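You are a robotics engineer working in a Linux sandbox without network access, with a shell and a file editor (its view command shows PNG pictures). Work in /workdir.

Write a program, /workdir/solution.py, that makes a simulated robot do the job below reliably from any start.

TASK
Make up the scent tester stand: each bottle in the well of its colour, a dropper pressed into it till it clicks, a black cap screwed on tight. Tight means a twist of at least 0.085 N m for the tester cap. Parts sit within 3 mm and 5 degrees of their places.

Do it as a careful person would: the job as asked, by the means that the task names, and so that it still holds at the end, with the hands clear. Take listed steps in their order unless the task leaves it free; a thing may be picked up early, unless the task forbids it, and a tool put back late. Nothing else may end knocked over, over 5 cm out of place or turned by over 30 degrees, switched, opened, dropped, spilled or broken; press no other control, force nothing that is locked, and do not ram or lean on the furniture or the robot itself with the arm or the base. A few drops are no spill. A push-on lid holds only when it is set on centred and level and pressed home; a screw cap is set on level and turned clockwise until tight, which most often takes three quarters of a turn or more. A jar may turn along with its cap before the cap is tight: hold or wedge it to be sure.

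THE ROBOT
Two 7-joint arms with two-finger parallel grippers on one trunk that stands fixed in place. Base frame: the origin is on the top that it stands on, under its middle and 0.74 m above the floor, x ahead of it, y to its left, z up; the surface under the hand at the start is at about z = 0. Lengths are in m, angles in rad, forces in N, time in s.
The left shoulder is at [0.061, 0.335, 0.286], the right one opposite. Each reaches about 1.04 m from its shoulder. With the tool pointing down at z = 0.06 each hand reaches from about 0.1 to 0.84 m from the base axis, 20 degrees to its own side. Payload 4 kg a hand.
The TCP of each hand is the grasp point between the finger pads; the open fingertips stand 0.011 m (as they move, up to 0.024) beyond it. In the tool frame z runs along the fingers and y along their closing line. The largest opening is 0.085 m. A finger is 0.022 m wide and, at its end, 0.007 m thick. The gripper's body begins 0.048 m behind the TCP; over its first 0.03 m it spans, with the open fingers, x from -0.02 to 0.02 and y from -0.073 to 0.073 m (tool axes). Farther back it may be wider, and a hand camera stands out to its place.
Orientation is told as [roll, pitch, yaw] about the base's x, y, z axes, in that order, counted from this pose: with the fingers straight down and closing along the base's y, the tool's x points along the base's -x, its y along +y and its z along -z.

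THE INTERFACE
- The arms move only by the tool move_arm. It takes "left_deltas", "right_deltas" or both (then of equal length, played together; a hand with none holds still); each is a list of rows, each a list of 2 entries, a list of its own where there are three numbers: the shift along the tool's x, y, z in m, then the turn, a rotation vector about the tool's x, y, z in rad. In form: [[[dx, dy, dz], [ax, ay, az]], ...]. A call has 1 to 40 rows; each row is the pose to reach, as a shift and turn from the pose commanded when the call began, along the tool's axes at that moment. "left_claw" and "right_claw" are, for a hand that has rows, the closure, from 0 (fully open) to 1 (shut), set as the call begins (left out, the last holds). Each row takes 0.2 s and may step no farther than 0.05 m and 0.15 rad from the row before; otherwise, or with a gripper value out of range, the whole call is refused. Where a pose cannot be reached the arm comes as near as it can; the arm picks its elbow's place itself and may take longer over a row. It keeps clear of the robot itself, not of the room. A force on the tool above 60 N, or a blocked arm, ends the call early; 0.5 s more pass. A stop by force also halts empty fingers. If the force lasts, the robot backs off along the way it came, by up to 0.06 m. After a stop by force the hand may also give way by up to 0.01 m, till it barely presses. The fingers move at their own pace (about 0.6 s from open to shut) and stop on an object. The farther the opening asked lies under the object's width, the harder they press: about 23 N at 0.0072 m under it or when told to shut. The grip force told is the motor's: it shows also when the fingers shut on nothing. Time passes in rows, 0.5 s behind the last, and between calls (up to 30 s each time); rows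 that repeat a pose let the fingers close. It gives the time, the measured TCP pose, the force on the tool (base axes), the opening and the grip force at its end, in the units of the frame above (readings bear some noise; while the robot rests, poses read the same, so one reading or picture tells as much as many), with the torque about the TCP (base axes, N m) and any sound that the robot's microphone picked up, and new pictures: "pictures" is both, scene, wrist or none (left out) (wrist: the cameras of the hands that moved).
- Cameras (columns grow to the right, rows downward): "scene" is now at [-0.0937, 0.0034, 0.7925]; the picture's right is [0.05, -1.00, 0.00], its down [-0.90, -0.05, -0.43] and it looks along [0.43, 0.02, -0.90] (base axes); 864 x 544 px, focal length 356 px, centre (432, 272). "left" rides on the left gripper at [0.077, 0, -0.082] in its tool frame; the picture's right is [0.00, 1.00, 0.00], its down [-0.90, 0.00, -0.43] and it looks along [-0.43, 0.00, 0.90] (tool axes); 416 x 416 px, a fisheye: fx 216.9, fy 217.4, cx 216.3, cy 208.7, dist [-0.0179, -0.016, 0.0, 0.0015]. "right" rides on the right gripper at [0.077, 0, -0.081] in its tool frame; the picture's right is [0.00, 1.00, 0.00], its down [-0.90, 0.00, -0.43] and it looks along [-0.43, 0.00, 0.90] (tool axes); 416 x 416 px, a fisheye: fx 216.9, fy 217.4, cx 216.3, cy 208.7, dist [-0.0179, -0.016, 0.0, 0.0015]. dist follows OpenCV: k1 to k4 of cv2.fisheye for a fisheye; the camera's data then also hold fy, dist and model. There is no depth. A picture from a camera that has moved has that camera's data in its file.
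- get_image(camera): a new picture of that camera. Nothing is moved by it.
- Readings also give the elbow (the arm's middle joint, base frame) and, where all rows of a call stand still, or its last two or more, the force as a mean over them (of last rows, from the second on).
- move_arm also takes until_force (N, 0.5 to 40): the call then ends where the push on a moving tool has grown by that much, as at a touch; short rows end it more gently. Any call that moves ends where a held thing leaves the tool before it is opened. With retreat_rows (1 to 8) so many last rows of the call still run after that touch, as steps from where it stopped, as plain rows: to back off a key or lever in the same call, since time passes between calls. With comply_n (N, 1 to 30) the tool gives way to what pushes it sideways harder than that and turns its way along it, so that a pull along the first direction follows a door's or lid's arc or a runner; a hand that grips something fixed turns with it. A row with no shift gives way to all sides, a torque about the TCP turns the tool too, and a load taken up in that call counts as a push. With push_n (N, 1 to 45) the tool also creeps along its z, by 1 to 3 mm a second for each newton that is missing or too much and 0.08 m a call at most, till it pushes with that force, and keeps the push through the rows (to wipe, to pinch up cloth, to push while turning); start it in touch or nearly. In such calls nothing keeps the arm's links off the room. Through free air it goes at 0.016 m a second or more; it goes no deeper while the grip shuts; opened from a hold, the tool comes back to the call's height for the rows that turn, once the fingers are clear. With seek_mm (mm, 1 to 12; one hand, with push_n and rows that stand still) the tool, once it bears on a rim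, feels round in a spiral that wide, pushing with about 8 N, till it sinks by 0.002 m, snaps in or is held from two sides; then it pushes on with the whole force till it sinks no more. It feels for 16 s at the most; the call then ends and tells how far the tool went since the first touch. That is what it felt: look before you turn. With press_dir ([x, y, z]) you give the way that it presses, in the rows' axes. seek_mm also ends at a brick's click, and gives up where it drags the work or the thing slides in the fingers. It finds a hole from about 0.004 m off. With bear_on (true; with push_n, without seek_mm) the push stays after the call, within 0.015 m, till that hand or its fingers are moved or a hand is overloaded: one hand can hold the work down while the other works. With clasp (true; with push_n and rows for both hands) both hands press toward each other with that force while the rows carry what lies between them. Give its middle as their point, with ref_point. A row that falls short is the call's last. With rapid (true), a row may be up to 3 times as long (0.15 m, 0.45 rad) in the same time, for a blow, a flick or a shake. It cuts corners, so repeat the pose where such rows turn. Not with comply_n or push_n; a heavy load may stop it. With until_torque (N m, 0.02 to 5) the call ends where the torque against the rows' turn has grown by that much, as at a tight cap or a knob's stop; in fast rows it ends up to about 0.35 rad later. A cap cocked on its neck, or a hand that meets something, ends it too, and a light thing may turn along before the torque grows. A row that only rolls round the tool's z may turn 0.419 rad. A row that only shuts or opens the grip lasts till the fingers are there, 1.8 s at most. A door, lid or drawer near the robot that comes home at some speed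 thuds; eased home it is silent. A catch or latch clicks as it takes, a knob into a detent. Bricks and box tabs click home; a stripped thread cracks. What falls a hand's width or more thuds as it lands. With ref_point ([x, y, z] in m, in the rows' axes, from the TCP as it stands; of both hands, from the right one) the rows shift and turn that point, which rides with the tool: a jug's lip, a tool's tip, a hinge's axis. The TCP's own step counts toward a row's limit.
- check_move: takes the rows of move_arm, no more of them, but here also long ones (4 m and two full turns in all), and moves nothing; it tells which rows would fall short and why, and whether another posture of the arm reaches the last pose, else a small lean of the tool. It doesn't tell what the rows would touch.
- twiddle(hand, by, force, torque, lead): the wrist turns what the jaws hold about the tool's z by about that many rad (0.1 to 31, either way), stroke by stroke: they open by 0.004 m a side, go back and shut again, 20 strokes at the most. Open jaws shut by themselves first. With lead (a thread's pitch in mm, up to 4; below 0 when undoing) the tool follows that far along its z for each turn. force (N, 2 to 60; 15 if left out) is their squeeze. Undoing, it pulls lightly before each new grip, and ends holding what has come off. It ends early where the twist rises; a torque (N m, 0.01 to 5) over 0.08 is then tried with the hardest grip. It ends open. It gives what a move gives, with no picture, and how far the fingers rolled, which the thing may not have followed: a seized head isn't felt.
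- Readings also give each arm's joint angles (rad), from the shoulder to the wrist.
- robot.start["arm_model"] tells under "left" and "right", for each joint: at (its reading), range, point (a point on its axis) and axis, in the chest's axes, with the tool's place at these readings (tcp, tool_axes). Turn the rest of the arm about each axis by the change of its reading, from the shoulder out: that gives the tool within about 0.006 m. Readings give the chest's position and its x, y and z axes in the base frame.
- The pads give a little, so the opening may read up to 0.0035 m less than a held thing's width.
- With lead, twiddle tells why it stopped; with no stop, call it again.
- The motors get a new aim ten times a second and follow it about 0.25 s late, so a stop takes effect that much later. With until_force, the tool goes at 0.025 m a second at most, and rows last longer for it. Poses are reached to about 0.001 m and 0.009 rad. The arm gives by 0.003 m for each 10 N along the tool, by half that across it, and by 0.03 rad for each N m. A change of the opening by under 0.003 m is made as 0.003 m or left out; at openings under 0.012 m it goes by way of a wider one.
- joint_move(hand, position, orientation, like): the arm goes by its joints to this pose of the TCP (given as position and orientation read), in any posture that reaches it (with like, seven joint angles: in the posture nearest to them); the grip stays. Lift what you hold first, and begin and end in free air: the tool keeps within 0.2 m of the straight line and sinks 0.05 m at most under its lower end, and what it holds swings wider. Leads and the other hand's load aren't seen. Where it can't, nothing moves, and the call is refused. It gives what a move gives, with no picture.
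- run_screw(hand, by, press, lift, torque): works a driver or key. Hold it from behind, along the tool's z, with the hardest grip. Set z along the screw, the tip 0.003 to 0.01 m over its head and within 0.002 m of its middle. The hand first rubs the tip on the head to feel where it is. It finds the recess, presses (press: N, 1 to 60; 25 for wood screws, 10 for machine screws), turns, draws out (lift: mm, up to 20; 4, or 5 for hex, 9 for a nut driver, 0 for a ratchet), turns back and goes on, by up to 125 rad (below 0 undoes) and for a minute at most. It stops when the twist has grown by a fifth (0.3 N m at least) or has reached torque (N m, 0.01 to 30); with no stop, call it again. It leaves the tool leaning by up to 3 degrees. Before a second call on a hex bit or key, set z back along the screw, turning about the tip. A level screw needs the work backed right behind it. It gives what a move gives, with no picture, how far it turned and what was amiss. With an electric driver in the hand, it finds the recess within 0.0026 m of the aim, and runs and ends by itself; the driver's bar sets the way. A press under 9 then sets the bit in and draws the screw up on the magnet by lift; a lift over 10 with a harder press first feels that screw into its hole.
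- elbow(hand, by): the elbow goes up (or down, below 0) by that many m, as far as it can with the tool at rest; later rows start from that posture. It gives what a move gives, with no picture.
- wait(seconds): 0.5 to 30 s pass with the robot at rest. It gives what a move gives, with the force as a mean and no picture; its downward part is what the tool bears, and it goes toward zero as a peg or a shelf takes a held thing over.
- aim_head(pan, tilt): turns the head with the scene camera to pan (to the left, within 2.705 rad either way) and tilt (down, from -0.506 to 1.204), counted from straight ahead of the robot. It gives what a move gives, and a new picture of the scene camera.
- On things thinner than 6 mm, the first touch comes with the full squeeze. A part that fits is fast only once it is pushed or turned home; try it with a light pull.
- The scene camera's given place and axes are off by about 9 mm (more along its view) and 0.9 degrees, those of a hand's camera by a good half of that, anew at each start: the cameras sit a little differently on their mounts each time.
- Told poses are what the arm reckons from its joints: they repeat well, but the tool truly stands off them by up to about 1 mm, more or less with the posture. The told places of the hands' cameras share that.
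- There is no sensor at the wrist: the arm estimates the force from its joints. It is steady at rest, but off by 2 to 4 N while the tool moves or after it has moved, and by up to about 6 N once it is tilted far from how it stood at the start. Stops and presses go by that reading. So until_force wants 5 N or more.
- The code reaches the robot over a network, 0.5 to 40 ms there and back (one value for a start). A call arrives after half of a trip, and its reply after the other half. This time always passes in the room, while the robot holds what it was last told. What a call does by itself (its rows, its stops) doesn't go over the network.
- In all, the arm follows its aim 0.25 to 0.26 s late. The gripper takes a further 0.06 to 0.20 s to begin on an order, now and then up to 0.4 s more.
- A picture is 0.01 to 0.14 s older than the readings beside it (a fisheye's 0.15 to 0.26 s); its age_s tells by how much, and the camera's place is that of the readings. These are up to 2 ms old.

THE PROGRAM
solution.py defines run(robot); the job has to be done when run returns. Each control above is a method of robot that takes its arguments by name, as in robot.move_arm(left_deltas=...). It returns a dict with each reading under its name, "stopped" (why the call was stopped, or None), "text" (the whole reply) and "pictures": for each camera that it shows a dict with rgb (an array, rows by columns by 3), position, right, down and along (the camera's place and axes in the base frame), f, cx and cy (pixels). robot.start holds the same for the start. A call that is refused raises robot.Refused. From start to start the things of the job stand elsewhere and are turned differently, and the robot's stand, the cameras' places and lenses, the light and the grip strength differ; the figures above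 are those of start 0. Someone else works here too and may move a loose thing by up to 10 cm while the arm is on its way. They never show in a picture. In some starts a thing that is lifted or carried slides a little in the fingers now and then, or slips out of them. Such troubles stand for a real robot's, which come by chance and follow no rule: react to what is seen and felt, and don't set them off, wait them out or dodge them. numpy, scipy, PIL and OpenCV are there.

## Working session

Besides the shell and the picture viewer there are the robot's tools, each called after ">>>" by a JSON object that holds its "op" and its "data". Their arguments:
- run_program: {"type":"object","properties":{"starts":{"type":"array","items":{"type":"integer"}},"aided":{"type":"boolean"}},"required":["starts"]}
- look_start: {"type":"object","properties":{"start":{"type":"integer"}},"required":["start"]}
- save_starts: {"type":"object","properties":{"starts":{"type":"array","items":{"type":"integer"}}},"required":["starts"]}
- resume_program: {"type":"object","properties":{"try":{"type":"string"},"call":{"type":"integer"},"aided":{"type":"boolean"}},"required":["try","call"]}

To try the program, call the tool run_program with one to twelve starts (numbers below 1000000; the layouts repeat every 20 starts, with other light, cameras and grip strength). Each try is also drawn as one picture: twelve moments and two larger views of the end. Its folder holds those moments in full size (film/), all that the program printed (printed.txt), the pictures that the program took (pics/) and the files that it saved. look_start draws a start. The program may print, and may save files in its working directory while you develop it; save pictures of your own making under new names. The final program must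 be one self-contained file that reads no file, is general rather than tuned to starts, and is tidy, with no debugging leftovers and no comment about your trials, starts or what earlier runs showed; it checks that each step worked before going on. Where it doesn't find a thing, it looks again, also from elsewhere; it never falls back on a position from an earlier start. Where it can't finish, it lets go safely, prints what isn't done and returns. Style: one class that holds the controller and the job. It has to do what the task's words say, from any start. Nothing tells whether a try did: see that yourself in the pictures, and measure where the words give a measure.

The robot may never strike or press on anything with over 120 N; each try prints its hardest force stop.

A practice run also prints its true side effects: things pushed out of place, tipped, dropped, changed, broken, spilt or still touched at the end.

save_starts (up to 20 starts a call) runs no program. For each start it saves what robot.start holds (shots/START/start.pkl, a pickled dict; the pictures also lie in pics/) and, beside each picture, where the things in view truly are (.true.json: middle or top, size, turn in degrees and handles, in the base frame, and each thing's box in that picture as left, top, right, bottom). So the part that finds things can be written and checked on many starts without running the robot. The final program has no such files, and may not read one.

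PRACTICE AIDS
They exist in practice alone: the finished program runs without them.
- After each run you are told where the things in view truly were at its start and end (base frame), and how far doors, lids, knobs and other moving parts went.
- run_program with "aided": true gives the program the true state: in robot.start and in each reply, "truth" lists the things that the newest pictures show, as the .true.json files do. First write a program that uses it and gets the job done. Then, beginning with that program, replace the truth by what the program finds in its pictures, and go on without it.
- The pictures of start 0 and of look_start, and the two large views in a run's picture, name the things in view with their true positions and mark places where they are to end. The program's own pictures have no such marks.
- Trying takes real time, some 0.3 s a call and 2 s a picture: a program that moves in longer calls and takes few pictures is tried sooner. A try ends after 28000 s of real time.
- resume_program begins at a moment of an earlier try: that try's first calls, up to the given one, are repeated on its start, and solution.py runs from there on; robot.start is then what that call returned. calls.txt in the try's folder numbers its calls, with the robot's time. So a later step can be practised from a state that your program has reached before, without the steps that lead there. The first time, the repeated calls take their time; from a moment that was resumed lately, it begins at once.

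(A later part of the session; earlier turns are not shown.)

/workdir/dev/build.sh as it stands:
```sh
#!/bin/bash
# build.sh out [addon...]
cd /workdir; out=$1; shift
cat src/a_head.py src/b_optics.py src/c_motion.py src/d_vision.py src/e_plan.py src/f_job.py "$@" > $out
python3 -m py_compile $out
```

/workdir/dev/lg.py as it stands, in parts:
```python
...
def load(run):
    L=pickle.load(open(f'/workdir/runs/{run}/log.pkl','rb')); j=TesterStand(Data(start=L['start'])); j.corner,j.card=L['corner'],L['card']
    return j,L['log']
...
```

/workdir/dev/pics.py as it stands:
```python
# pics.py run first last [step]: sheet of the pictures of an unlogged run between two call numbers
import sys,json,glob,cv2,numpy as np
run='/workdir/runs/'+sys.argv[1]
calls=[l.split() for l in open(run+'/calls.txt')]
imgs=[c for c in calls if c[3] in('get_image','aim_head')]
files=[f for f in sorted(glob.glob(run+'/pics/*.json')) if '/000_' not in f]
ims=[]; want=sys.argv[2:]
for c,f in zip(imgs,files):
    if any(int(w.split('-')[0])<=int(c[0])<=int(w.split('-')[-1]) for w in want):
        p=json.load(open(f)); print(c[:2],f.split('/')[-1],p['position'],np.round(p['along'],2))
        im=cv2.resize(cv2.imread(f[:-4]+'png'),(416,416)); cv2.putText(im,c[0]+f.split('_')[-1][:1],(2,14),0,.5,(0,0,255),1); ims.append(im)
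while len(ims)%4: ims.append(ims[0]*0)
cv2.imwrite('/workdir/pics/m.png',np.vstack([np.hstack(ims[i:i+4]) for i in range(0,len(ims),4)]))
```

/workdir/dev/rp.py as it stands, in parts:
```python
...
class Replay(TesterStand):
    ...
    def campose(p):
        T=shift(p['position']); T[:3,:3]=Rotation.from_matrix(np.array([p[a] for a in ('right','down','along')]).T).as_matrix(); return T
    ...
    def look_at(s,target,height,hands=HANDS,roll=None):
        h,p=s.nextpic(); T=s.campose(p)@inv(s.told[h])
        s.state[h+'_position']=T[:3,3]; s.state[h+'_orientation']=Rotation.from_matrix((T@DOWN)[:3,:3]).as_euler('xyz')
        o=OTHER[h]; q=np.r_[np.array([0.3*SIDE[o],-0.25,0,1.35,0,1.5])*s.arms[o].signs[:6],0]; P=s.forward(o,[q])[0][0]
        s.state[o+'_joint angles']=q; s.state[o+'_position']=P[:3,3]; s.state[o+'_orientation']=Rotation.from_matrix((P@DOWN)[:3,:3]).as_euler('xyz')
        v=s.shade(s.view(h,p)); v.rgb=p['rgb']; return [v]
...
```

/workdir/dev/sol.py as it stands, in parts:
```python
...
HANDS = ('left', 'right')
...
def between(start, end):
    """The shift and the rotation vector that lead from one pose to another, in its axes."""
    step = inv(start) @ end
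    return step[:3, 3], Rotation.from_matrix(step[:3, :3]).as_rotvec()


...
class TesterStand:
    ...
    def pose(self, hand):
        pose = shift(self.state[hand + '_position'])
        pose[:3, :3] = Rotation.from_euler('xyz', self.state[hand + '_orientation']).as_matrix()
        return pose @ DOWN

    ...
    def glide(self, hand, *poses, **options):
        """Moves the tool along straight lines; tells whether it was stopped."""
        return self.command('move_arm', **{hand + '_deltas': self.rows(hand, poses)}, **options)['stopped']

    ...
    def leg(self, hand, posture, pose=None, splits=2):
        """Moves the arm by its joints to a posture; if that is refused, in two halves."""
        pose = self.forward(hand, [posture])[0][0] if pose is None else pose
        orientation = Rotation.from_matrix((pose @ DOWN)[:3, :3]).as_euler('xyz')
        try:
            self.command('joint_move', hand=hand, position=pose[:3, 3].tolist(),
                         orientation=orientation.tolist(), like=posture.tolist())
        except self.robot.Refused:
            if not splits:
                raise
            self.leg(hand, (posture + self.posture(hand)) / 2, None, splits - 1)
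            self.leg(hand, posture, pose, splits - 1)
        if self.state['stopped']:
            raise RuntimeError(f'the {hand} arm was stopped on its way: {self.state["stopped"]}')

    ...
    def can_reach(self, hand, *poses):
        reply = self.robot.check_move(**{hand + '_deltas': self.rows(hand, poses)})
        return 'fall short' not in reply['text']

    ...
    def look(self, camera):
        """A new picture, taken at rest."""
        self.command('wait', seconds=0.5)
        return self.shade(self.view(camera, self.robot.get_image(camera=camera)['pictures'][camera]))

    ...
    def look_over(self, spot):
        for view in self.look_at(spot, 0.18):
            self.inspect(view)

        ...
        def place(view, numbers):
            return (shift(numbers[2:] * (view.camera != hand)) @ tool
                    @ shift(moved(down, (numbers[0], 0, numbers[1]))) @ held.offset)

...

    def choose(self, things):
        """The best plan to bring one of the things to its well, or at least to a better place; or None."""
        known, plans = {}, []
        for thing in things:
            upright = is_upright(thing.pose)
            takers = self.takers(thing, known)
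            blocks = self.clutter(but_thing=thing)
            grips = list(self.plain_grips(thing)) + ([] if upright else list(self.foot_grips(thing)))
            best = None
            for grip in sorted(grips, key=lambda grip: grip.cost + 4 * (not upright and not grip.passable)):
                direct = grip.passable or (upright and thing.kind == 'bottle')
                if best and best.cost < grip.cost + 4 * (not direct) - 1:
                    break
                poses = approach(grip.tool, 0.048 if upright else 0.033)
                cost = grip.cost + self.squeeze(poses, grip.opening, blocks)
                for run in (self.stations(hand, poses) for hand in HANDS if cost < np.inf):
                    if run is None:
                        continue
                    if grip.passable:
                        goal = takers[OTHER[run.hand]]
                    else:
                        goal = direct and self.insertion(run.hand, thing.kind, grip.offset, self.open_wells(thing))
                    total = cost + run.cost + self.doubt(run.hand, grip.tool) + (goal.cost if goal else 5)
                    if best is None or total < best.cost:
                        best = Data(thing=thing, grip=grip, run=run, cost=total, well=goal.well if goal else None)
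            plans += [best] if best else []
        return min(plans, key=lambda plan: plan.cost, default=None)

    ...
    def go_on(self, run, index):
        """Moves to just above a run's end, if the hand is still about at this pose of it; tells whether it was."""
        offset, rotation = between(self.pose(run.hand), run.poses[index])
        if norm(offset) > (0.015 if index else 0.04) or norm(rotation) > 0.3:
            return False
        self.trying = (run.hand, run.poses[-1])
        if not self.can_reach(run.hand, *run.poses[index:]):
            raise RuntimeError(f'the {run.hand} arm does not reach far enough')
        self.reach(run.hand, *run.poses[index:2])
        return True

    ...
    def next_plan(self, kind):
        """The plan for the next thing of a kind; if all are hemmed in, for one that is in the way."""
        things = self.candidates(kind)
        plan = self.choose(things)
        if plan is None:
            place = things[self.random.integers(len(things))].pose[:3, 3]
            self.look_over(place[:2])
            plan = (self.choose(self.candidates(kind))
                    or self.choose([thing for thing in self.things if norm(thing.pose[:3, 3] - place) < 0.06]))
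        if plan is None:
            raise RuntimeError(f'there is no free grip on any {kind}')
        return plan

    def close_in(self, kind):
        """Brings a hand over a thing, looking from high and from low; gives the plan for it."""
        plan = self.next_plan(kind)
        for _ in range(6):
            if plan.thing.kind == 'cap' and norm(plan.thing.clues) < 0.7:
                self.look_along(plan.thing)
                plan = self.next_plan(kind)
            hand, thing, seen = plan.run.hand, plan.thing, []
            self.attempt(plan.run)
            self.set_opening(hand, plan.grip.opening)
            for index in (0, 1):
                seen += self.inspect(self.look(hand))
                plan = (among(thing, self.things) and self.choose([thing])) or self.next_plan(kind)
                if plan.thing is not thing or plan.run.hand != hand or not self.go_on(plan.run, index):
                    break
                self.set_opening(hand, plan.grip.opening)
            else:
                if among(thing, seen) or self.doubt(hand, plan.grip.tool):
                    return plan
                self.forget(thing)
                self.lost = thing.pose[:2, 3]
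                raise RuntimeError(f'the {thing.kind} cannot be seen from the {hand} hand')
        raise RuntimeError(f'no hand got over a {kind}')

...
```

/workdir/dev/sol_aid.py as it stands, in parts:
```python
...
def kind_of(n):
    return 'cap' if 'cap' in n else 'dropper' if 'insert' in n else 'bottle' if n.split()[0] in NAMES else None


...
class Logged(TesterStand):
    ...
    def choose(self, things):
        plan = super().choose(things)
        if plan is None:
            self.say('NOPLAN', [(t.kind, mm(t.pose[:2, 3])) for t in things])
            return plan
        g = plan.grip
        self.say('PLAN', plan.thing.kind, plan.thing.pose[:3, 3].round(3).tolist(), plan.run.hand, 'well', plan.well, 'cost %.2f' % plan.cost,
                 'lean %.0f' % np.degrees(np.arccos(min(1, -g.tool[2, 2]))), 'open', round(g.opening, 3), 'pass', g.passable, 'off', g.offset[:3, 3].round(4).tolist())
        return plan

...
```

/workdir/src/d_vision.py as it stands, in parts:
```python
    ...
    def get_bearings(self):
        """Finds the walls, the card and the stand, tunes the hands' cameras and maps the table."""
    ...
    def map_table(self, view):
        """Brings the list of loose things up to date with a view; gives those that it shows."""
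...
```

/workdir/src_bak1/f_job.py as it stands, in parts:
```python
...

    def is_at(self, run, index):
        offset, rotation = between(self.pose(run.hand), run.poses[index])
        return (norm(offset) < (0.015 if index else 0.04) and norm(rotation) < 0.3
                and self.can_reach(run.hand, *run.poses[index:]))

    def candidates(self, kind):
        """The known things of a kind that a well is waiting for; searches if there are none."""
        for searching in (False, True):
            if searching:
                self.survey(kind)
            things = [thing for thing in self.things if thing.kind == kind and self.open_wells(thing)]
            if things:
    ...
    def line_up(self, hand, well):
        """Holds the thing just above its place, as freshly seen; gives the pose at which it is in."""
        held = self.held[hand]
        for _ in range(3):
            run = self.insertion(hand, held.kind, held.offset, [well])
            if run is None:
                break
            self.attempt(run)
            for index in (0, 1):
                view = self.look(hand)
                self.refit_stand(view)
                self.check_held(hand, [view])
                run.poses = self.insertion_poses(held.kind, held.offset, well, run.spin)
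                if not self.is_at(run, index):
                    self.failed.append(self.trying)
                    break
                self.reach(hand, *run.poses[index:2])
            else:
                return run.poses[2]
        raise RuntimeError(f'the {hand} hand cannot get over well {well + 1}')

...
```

View /workdir/pics/m.png

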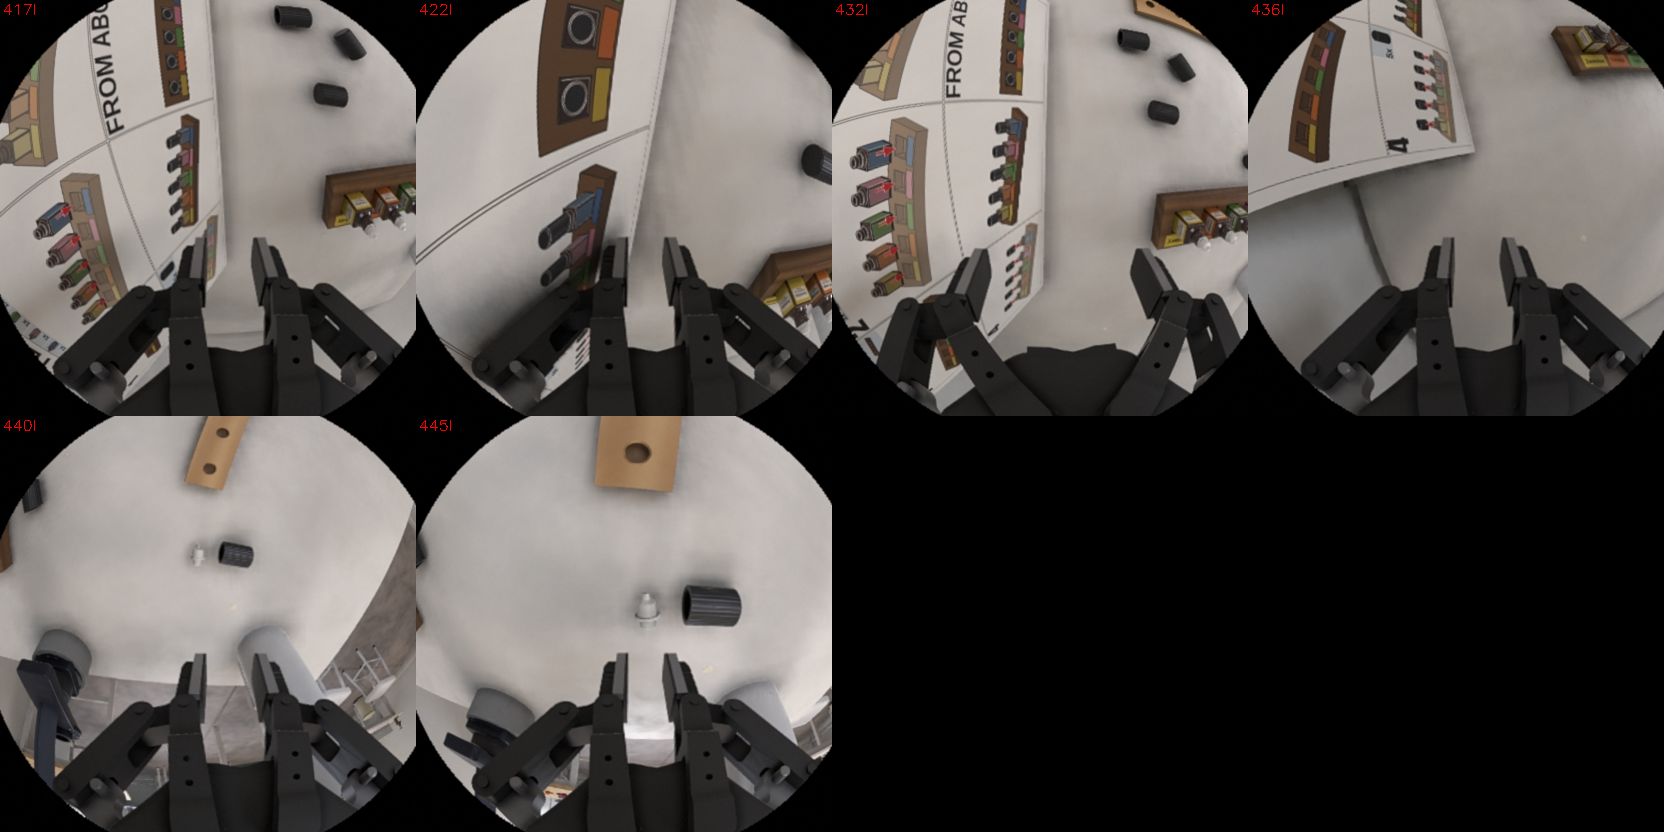

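```bash
cd /workdir/dev; export OMP_NUM_THREADS=1; python3 pics.py 022_start2011 200-241 | cut -c1-90; cat > t_rp3.py <<'EOF'
# replays bearings, then maps chosen later pictures; lists things that are not true
import sys,os; 
from rp import *
import json
run=sys.argv[1]; k=int(run.split('start')[1]); j=Replay(run,k); j.get_bearings()
os.chdir('/workdir'); from lay import things as TH
true=[(kind_of(t['name']),np.array(t['centre'][:2])) for t in TH(k) if kind_of(t['name'])]
def false(): return [(t.kind,t.pose[:2,3].round(3).tolist()) for t in j.things if not any(k==t.kind and norm(c-t.pose[:2,3])<0.008 for k,c in true)]
print('bearings',len(j.things),false())
for name in sys.argv[2:]:
    j.files=[f'/workdir/runs/{run}/pics/{name}.json']; j.level=[2]*5
    h=name.split('_')[1]; j.state[h+'_grip_width']=0.028
    v=j.look_at(0,0)[0]; j.map_table(v); print(name,false())
EOF
python3 t_rp3.py 022_start2011 462_left 467_left 477_left 481_left
```

```text
['202', '340.1'] 234_right.json [0.5853, -0.0032, 0.2606] [-0.09  0.42 -0.9 ]
['206', '347.9'] 238_right.json [0.5748, 0.0074, 0.143] [-0.01  0.43 -0.9 ]
['211', '362.0'] 244_right.json [0.5663, -0.035, 0.2426] [ 0.06  0.61 -0.79]
['215', '368.8'] 248_right.json [0.5646, -0.0434, 0.1256] [ 0.07  0.61 -0.79]
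['219', '379.8'] 253_right.json [0.592, -0.0304, 0.2426] [-0.04  0.61 -0.79]
['223', '386.7'] 257_right.json [0.5916, -0.0284, 0.1261] [-0.04  0.61 -0.79]
['227', '399.8'] 262_right.json [0.5864, -0.0337, 0.26] [-0.01  0.43 -0.9 ]
['231', '406.9'] 266_right.json [0.5881, -0.0318, 0.1437] [-0.03  0.43 -0.9 ]
['236', '426.3'] 272_right.json [0.3532, -0.0493, 0.2423] [-0.32  0.52 -0.79]
['240', '432.0'] 276_right.json [0.3549, -0.0493, 0.1264] [-0.34  0.52 -0.79]
bearings 15 []
462_left []
467_left []
477_left []
481_left []
```

View /workdir/pics/m.png

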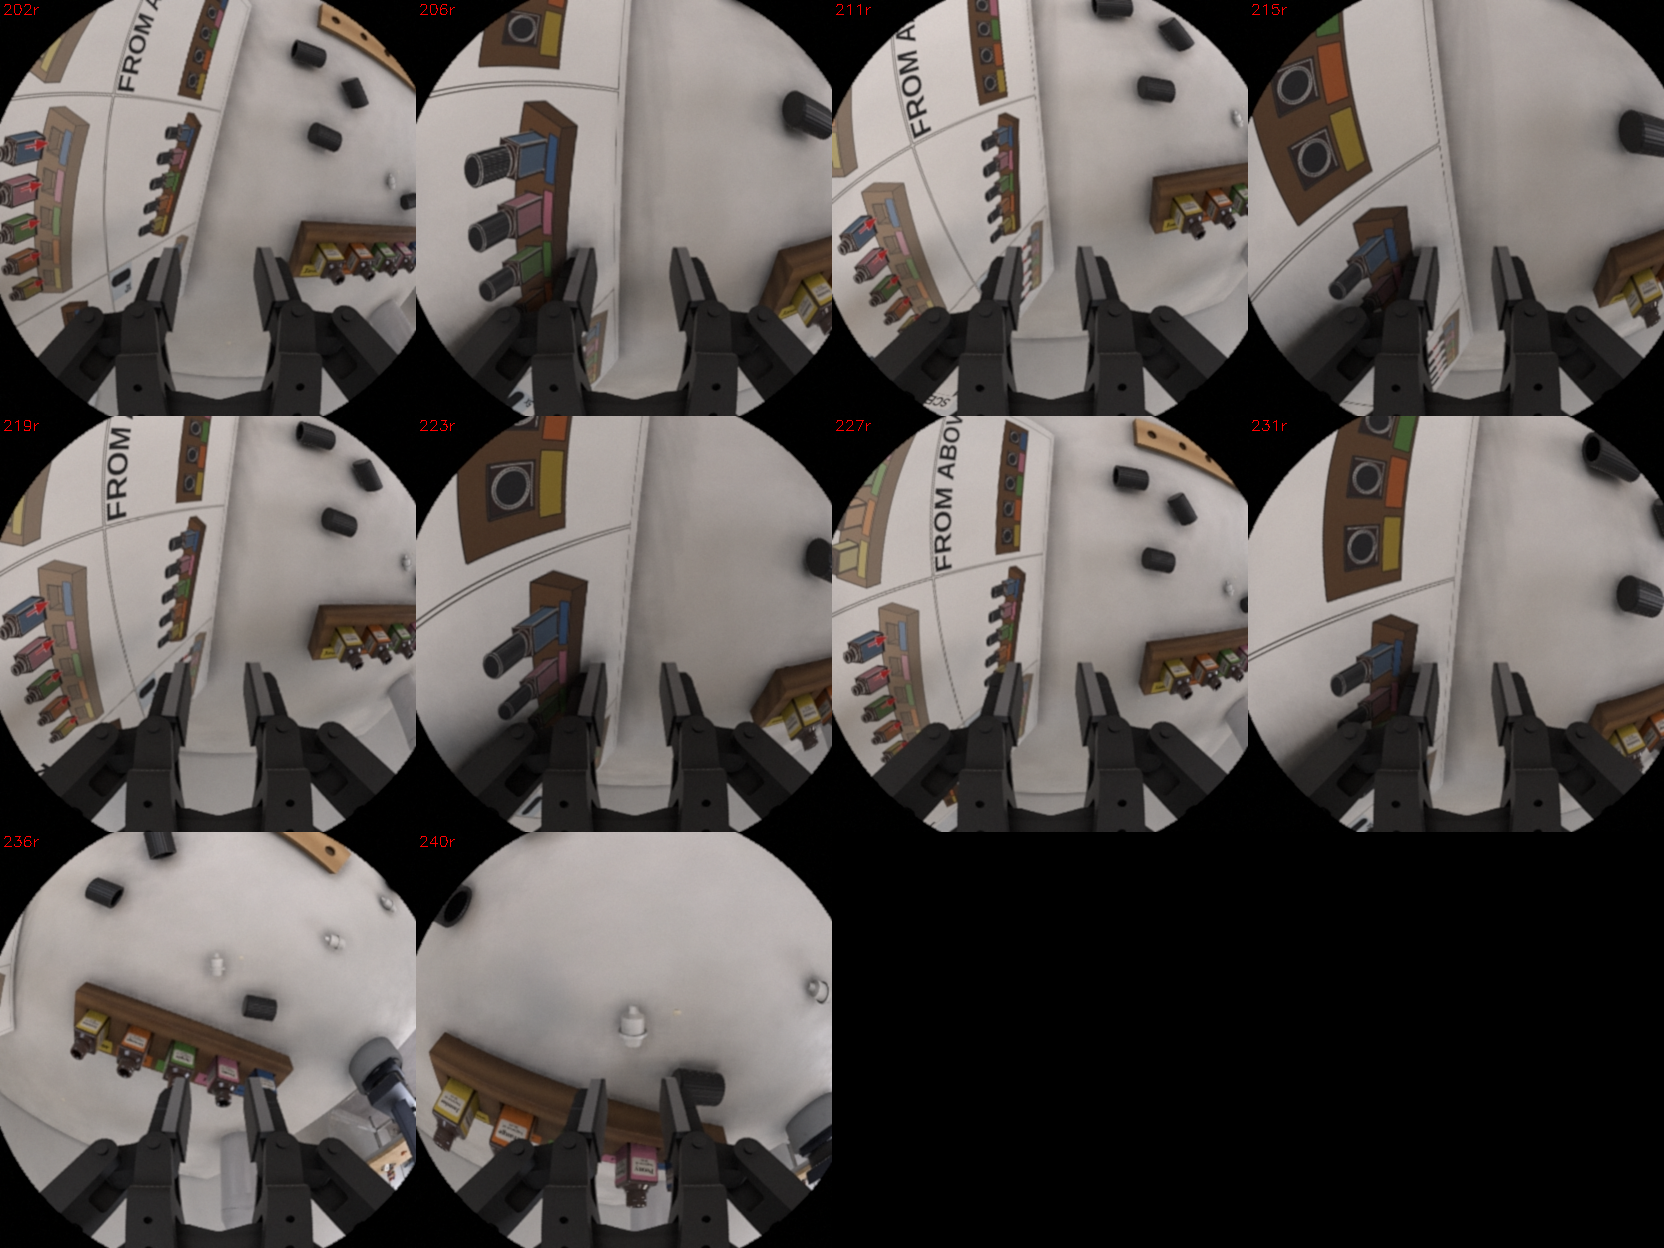

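```bash
cd /workdir; python3 - <<'EOF'
p='src/e_plan.py'; s=open(p).read()
s=s.replace('''    def choose(self, things):
        """The best plan to bring one of the things to its well, or at least to a better place; or None."""
''','''    def is_at(self, run, index):
        """Tells whether a run's hand is about at the first or the second of its poses."""
        offset, rotation = between(self.pose(run.hand), run.poses[index])
        return norm(offset) < (0.015 if index else 0.04) and norm(rotation) < 0.3

    def choose(self, things, loyalty=0.0):
        """The best plan to bring one of the things to its well, or at least to a better place; or None.

        A grip over which a hand already stands costs less by the loyalty.
        """
''')
s=s.replace('''(goal.cost if goal else 5)
''','''(goal.cost if goal else 5)
                    total -= loyalty * (self.is_at(run, 0) or self.is_at(run, 1))
''')
open(p,'w').write(s)
p='src/f_job.py'; s=open(p).read()
s=s.replace('''        offset, rotation = between(self.pose(run.hand), run.poses[index])
        if norm(offset) > (0.015 if index else 0.04) or norm(rotation) > 0.3:
            return False
''','''        if not self.is_at(run, index):
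            return False
''')
s=s.replace('''        for _ in range(6):
            if plan.thing.kind == 'cap' ''','''        for loyalty in np.linspace(0, 0.75, 6):
            if plan.thing.kind == 'cap' ''')
s=s.replace("self.choose([thing])) or self.next_plan(kind)","self.choose([thing], loyalty)) or self.next_plan(kind)")
s=s.replace("            self.look_over(place[:2])\n","            self.look_over(place[:2] + self.random.uniform(-0.05, 0.05, 2))\n")
open(p,'w').write(s)
EOF
dev/build.sh dev/sol.py; awk 'length>120' dev/sol.py; diff src_bak7/f_job.py src/f_job.py | grep -c '^>' ; for k in 2008 2009; do t=$(sed -E 's/Setback at ([0-9]+).*/\1/' runs/022_start$k/printed.txt); awk -v t=$t '$2>t-12 && $2<t+70 && $4!="wait" {printf "%s:%d:%s ", $1,$2,$4}' runs/022_start$k/calls.txt | sed 's/get_image/IMG/g; s/joint_move/J/g; s/move_arm/M/g; s/check_move/C/g; s/twiddle/T/g' | fold -w 220; echo; done
```

```text
4
52:125:C 53:127:M 55:128:IMG 56:130:C 57:131:M 58:133:M 59:134:M 60:135:M 61:136:J 62:138:M 64:139:IMG 65:146:J 66:147:M 68:148:IMG 69:150:C 70:152:M 72:153:IMG 73:154:C 74:155:M 75:158:M 76:159:M 77:160:M 79:161:IMG 80:
165:J 81:170:J 83:171:IMG 84:172:C 85:173:M 87:174:IMG 88:174:C 89:175:M 90:177:M 91:178:M 92:180:M 93:186:J 94:187:M 96:188:IMG 97:190:C 98:192:M 100:193:IMG 101:197:C 102:197:M 103:200:M 104:201:M 105:202:M 107:203:IMG
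 
103:178:IMG 104:180:C 105:181:M 107:182:IMG 108:184:C 109:185:M 110:187:M 111:188:M 112:190:M 113:191:J 114:192:M 116:193:IMG 117:200:J 118:204:J 119:205:M 121:206:IMG 122:207:C 123:208:M 125:209:IMG 126:211:C 127:212:M 
128:214:M 129:215:M 130:216:M 132:217:IMG 133:223:J 134:227:J 135:228:M 137:229:IMG 139:230:IMG 140:231:M 141:233:M 142:234:M 143:235:M 144:236:M 146:237:IMG 148:238:IMG 149:241:J 150:244:J 152:245:IMG 153:245:C 154:247:
M 156:248:IMG 157:248:C 158:248:M 159:251:M 160:252:M 161:253:M 162:257:J 163:258:M 165:259:IMG 
```

```bash
cd /workdir; python3 dev/pics.py 022_start2008 55-64 >/dev/null; cp pics/m.png pics/m1.png; python3 dev/pics.py 022_start2009 107-125 > /dev/null; python3 - <<'EOF'
import cv2,numpy as np
a,b=cv2.imread('/workdir/pics/m1.png'),cv2.imread('/workdir/pics/m.png'); cv2.imwrite('/workdir/pics/m.png',np.vstack([a,b]))
EOF
```

```text
(no output)
```

View /workdir/pics/m.png

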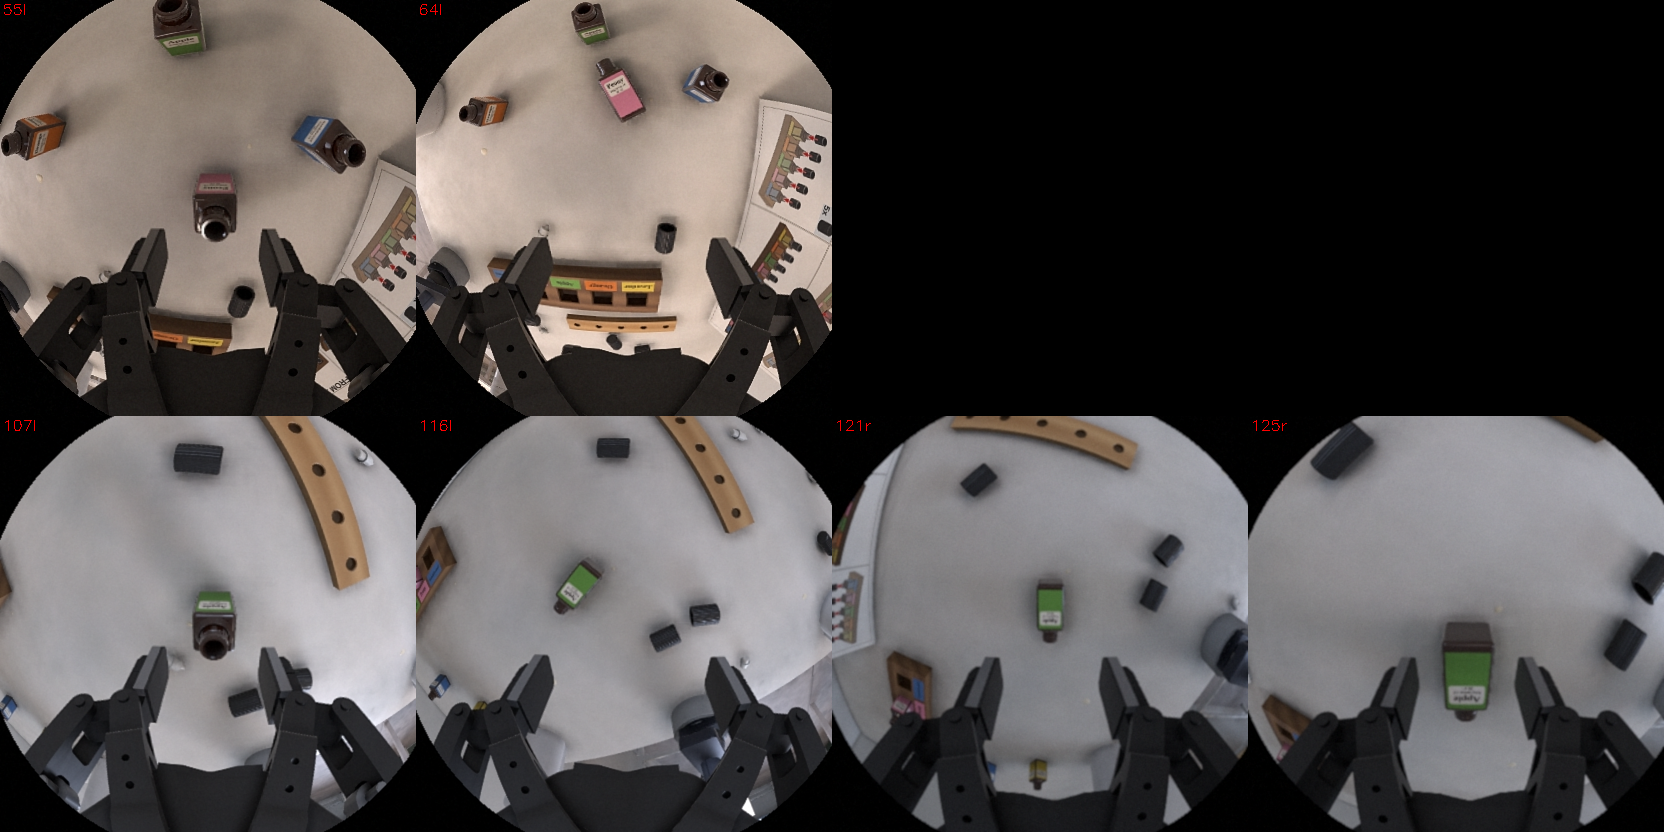

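```bash
cd /workdir; dev/build.sh dev/sol.py; dev/build.sh dev/sol_aid.py dev/log.py dev/aid.py; cd dev; export OMP_NUM_THREADS=1; timeout 200 python3 fake.py 10 1 2>&1 | tail -6; cat > t_rp4.py <<'EOF'
# replays the bearings of unlogged runs; reports missing and false things
import sys,os,resource
from rp import *
os.chdir('/workdir'); from lay import things as TH
for run in sys.argv[1:]:
    k=int(run.split('start')[1]); j=Replay(run,k if os.path.exists(f'shots/{k}') else k%20)
    if not os.path.exists(f'shots/{k}'):
        j.told={h:inv(j.pose(h))@j.campose(json.load(open(f'runs/{run}/pics/000_{h}.json'))) for h in HANDS}
    try: j.get_bearings()
    except Exception as e: print(run,'ERR',e); continue
    true=[(kind_of(t['name']),np.array(t['centre'][:2])) for t in TH(k%20) if kind_of(t['name'])]
    print(run,len(j.things),'false',[(t.kind,t.pose[:2,3].round(3).tolist()) for t in j.things if not any(k==t.kind and norm(c-t.pose[:2,3])<0.008 for k,c in true)],j.card[:2,3].round(3),resource.getrusage(0).ru_maxrss//1000,flush=True)
EOF
timeout 350 python3 t_rp4.py 022_start2010 021_start2001 $(cd ../runs; ls -d 022_* | grep -v -e 2010)
```

```text
    return self.pick(self.close_in(kind))
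                     ~~~~~~~~~~~~~^^^^^^
  File "/workdir/dev/sol_aid.py", line 1529, in close_in
    plan = (among(thing, self.things) and self.choose([thing], loyalty)) or self.next_plan(kind)
                                          ~~~~~~~~~~~^^^^^^^^^^^^^^^^^^
TypeError: Logged.choose() takes 2 positional arguments but 3 were given
022_start2010 15 false [] [0.468 0.057] 370
021_start2001 14 false [] [ 0.571 -0.04 ] 370
022_start2008 18 false [('bottle', [0.166, 0.172]), ('dropper', [0.109, -0.049]), ('dropper', [0.333, 0.241])] [0.567 0.092] 371
022_start2009 17 false [('dropper', [0.667, 0.282]), ('dropper', [0.728, 0.41]), ('dropper', [0.269, 0.025])] [ 0.571 -0.01 ] 371
022_start2011 15 false [] [0.571 0.068] 372
022_start2012 16 false [('cap', [0.218, 0.337]), ('bottle', [0.355, 0.369]), ('dropper', [0.516, -0.044])] [0.562 0.15 ] 372
022_start2013 18 false [('dropper', [0.379, -0.117]), ('dropper', [0.517, -0.102]), ('dropper', [0.527, 0.123]), ('bottle', [0.22, 0.42]), ('cap', [0.362, -0.055]), ('bottle', [0.317, 0.309]), ('bottle', [0.421, 0.307]), ('bottle', [0.182, 0.312]), ('bottle', [0.389, 0.369]), ('dropper', [0.087, 0.208])] [0.567 0.033] 372
022_start2014 16 false [('cap', [0.361, -0.293]), ('dropper', [0.436, -0.236]), ('bottle', [0.483, 0.411]), ('dropper', [0.262, -0.023]), ('bottle', [0.52, 0.294]), ('dropper', [0.394, 0.016]), ('dropper', [0.191, 0.199]), ('dropper', [0.479, 0.067])] [0.569 0.113] 373
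022_start2015 ERR the stand was not found
```

>>> {"op": "save_starts", "data": {"starts": [2002,2003,2004,2005,2006,2007,2008,2009,2012,2013,2014,2015,2017,1016,1018,1019,1000]}}

```text
shots/2002: start.pkl, pics/000_scene.true.json, pics/000_right.true.json, pics/000_left.true.json
shots/2003: start.pkl, pics/000_scene.true.json, pics/000_right.true.json, pics/000_left.true.json
shots/2004: start.pkl, pics/000_scene.true.json, pics/000_right.true.json, pics/000_left.true.json
shots/2005: start.pkl, pics/000_scene.true.json, pics/000_right.true.json, pics/000_left.true.json
shots/2006: start.pkl, pics/000_scene.true.json, pics/000_right.true.json, pics/000_left.true.json
shots/2007: start.pkl, pics/000_scene.true.json, pics/000_right.true.json, pics/000_left.true.json
shots/2008: start.pkl, pics/000_scene.true.json, pics/000_right.true.json, pics/000_left.true.json
shots/2009: start.pkl, pics/000_scene.true.json, pics/000_right.true.json, pics/000_left.true.json
shots/2012: start.pkl, pics/000_scene.true.json, pics/000_right.true.json, pics/000_left.true.json
shots/2013: start.pkl, pics/000_scene.true.json, pics/000_right.true.json, pics/000_left.true.json
shots/2014: start.pkl, pics/000_scene.true.json, pics/000_right.true.json, pics/000_left.true.json
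shots/2015: start.pkl, pics/000_scene.true.json, pics/000_right.true.json, pics/000_left.true.json
shots/2017: start.pkl, pics/000_scene.true.json, pics/000_right.true.json, pics/000_left.true.json
shots/1016: start.pkl, pics/000_scene.true.json, pics/000_right.true.json, pics/000_left.true.json
shots/1018: start.pkl, pics/000_scene.true.json, pics/000_right.true.json, pics/000_left.true.json
shots/1019: start.pkl, pics/000_scene.true.json, pics/000_right.true.json, pics/000_left.true.json
shots/1000: start.pkl, pics/000_scene.true.json, pics/000_right.true.json, pics/000_left.true.json
```

```bash
cd /workdir; grep -n "def choose" -A4 dev/log.py dev/stress*.py | head -20; sed -i 's/def choose(self, things):/def choose(self, things, *a):/; s/super().choose(things)/super().choose(things, *a)/' dev/log.py; dev/build.sh dev/sol_aid.py dev/log.py dev/aid.py; cd dev; export OMP_NUM_THREADS=1; timeout 200 python3 fake.py 10 1 2>&1 | tail -4
```

```text
dev/log.py:121:    def choose(self, things):
dev/log.py-122-        plan = super().choose(things)
dev/log.py-123-        if plan is None:
dev/log.py-124-            self.say('NOPLAN', [(t.kind, mm(t.pose[:2, 3])) for t in things])
dev/log.py-125-            return plan
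END t 1196.7 level [3, 3, 3, 3, 3] pics 148
start 10 cpu 24 relays 0 parks 24
END t 1207.8 level [3, 3, 3, 3, 3] pics 148
start 1 cpu 27 relays 0 parks 26
```

```bash
cd /workdir/dev; export OMP_NUM_THREADS=1; timeout 570 python3 t_rp4.py $(cd ../runs; ls -d 022_* 021_* 019_start101[689] 018_start1000)
```

```text
018_start1000 15 false [] [0.568 0.134] 370
019_start1016 15 false [] [0.558 0.1  ] 370
019_start1018 15 false [] [ 0.575 -0.022] 370
019_start1019 15 false [] [0.467 0.059] 371
021_start2001 14 false [] [ 0.571 -0.04 ] 372
021_start2002 15 false [('dropper', [0.515, 0.031])] [0.566 0.041] 372
021_start2003 15 false [] [0.566 0.04 ] 372
021_start2004 15 false [('dropper', [0.28, -0.066])] [ 0.545 -0.01 ] 372
021_start2005 15 false [] [0.536 0.188] 372
021_start2006 15 false [('dropper', [0.384, -0.358])] [ 0.556 -0.066] 372
021_start2007 15 false [] [0.485 0.102] 372
021_start2017 15 false [] [0.567 0.037] 372
022_start2008 16 false [('dropper', [0.108, -0.047])] [0.567 0.09 ] 372
022_start2009 15 false [] [ 0.572 -0.008] 372
022_start2010 15 false [] [0.468 0.057] 372
022_start2011 15 false [] [0.571 0.068] 372
022_start2012 15 false [] [0.561 0.146] 373
022_start2013 15 false [] [0.562 0.022] 373
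022_start2014 17 false [('dropper', [0.149, 0.249]), ('dropper', [0.169, 0.015])] [0.573 0.13 ] 373
022_start2015 15 false [] [0.551 0.058] 373
```

```bash
cd /workdir; dev/build.sh solution.py; cp solution.py final_v3.py; awk 'length>120' solution.py; python3 -m pyflakes solution.py 2>&1 | head; grep -n "Logged\|truth\|open(" solution.py
```

```text
python3.13: No module named pyflakes
```

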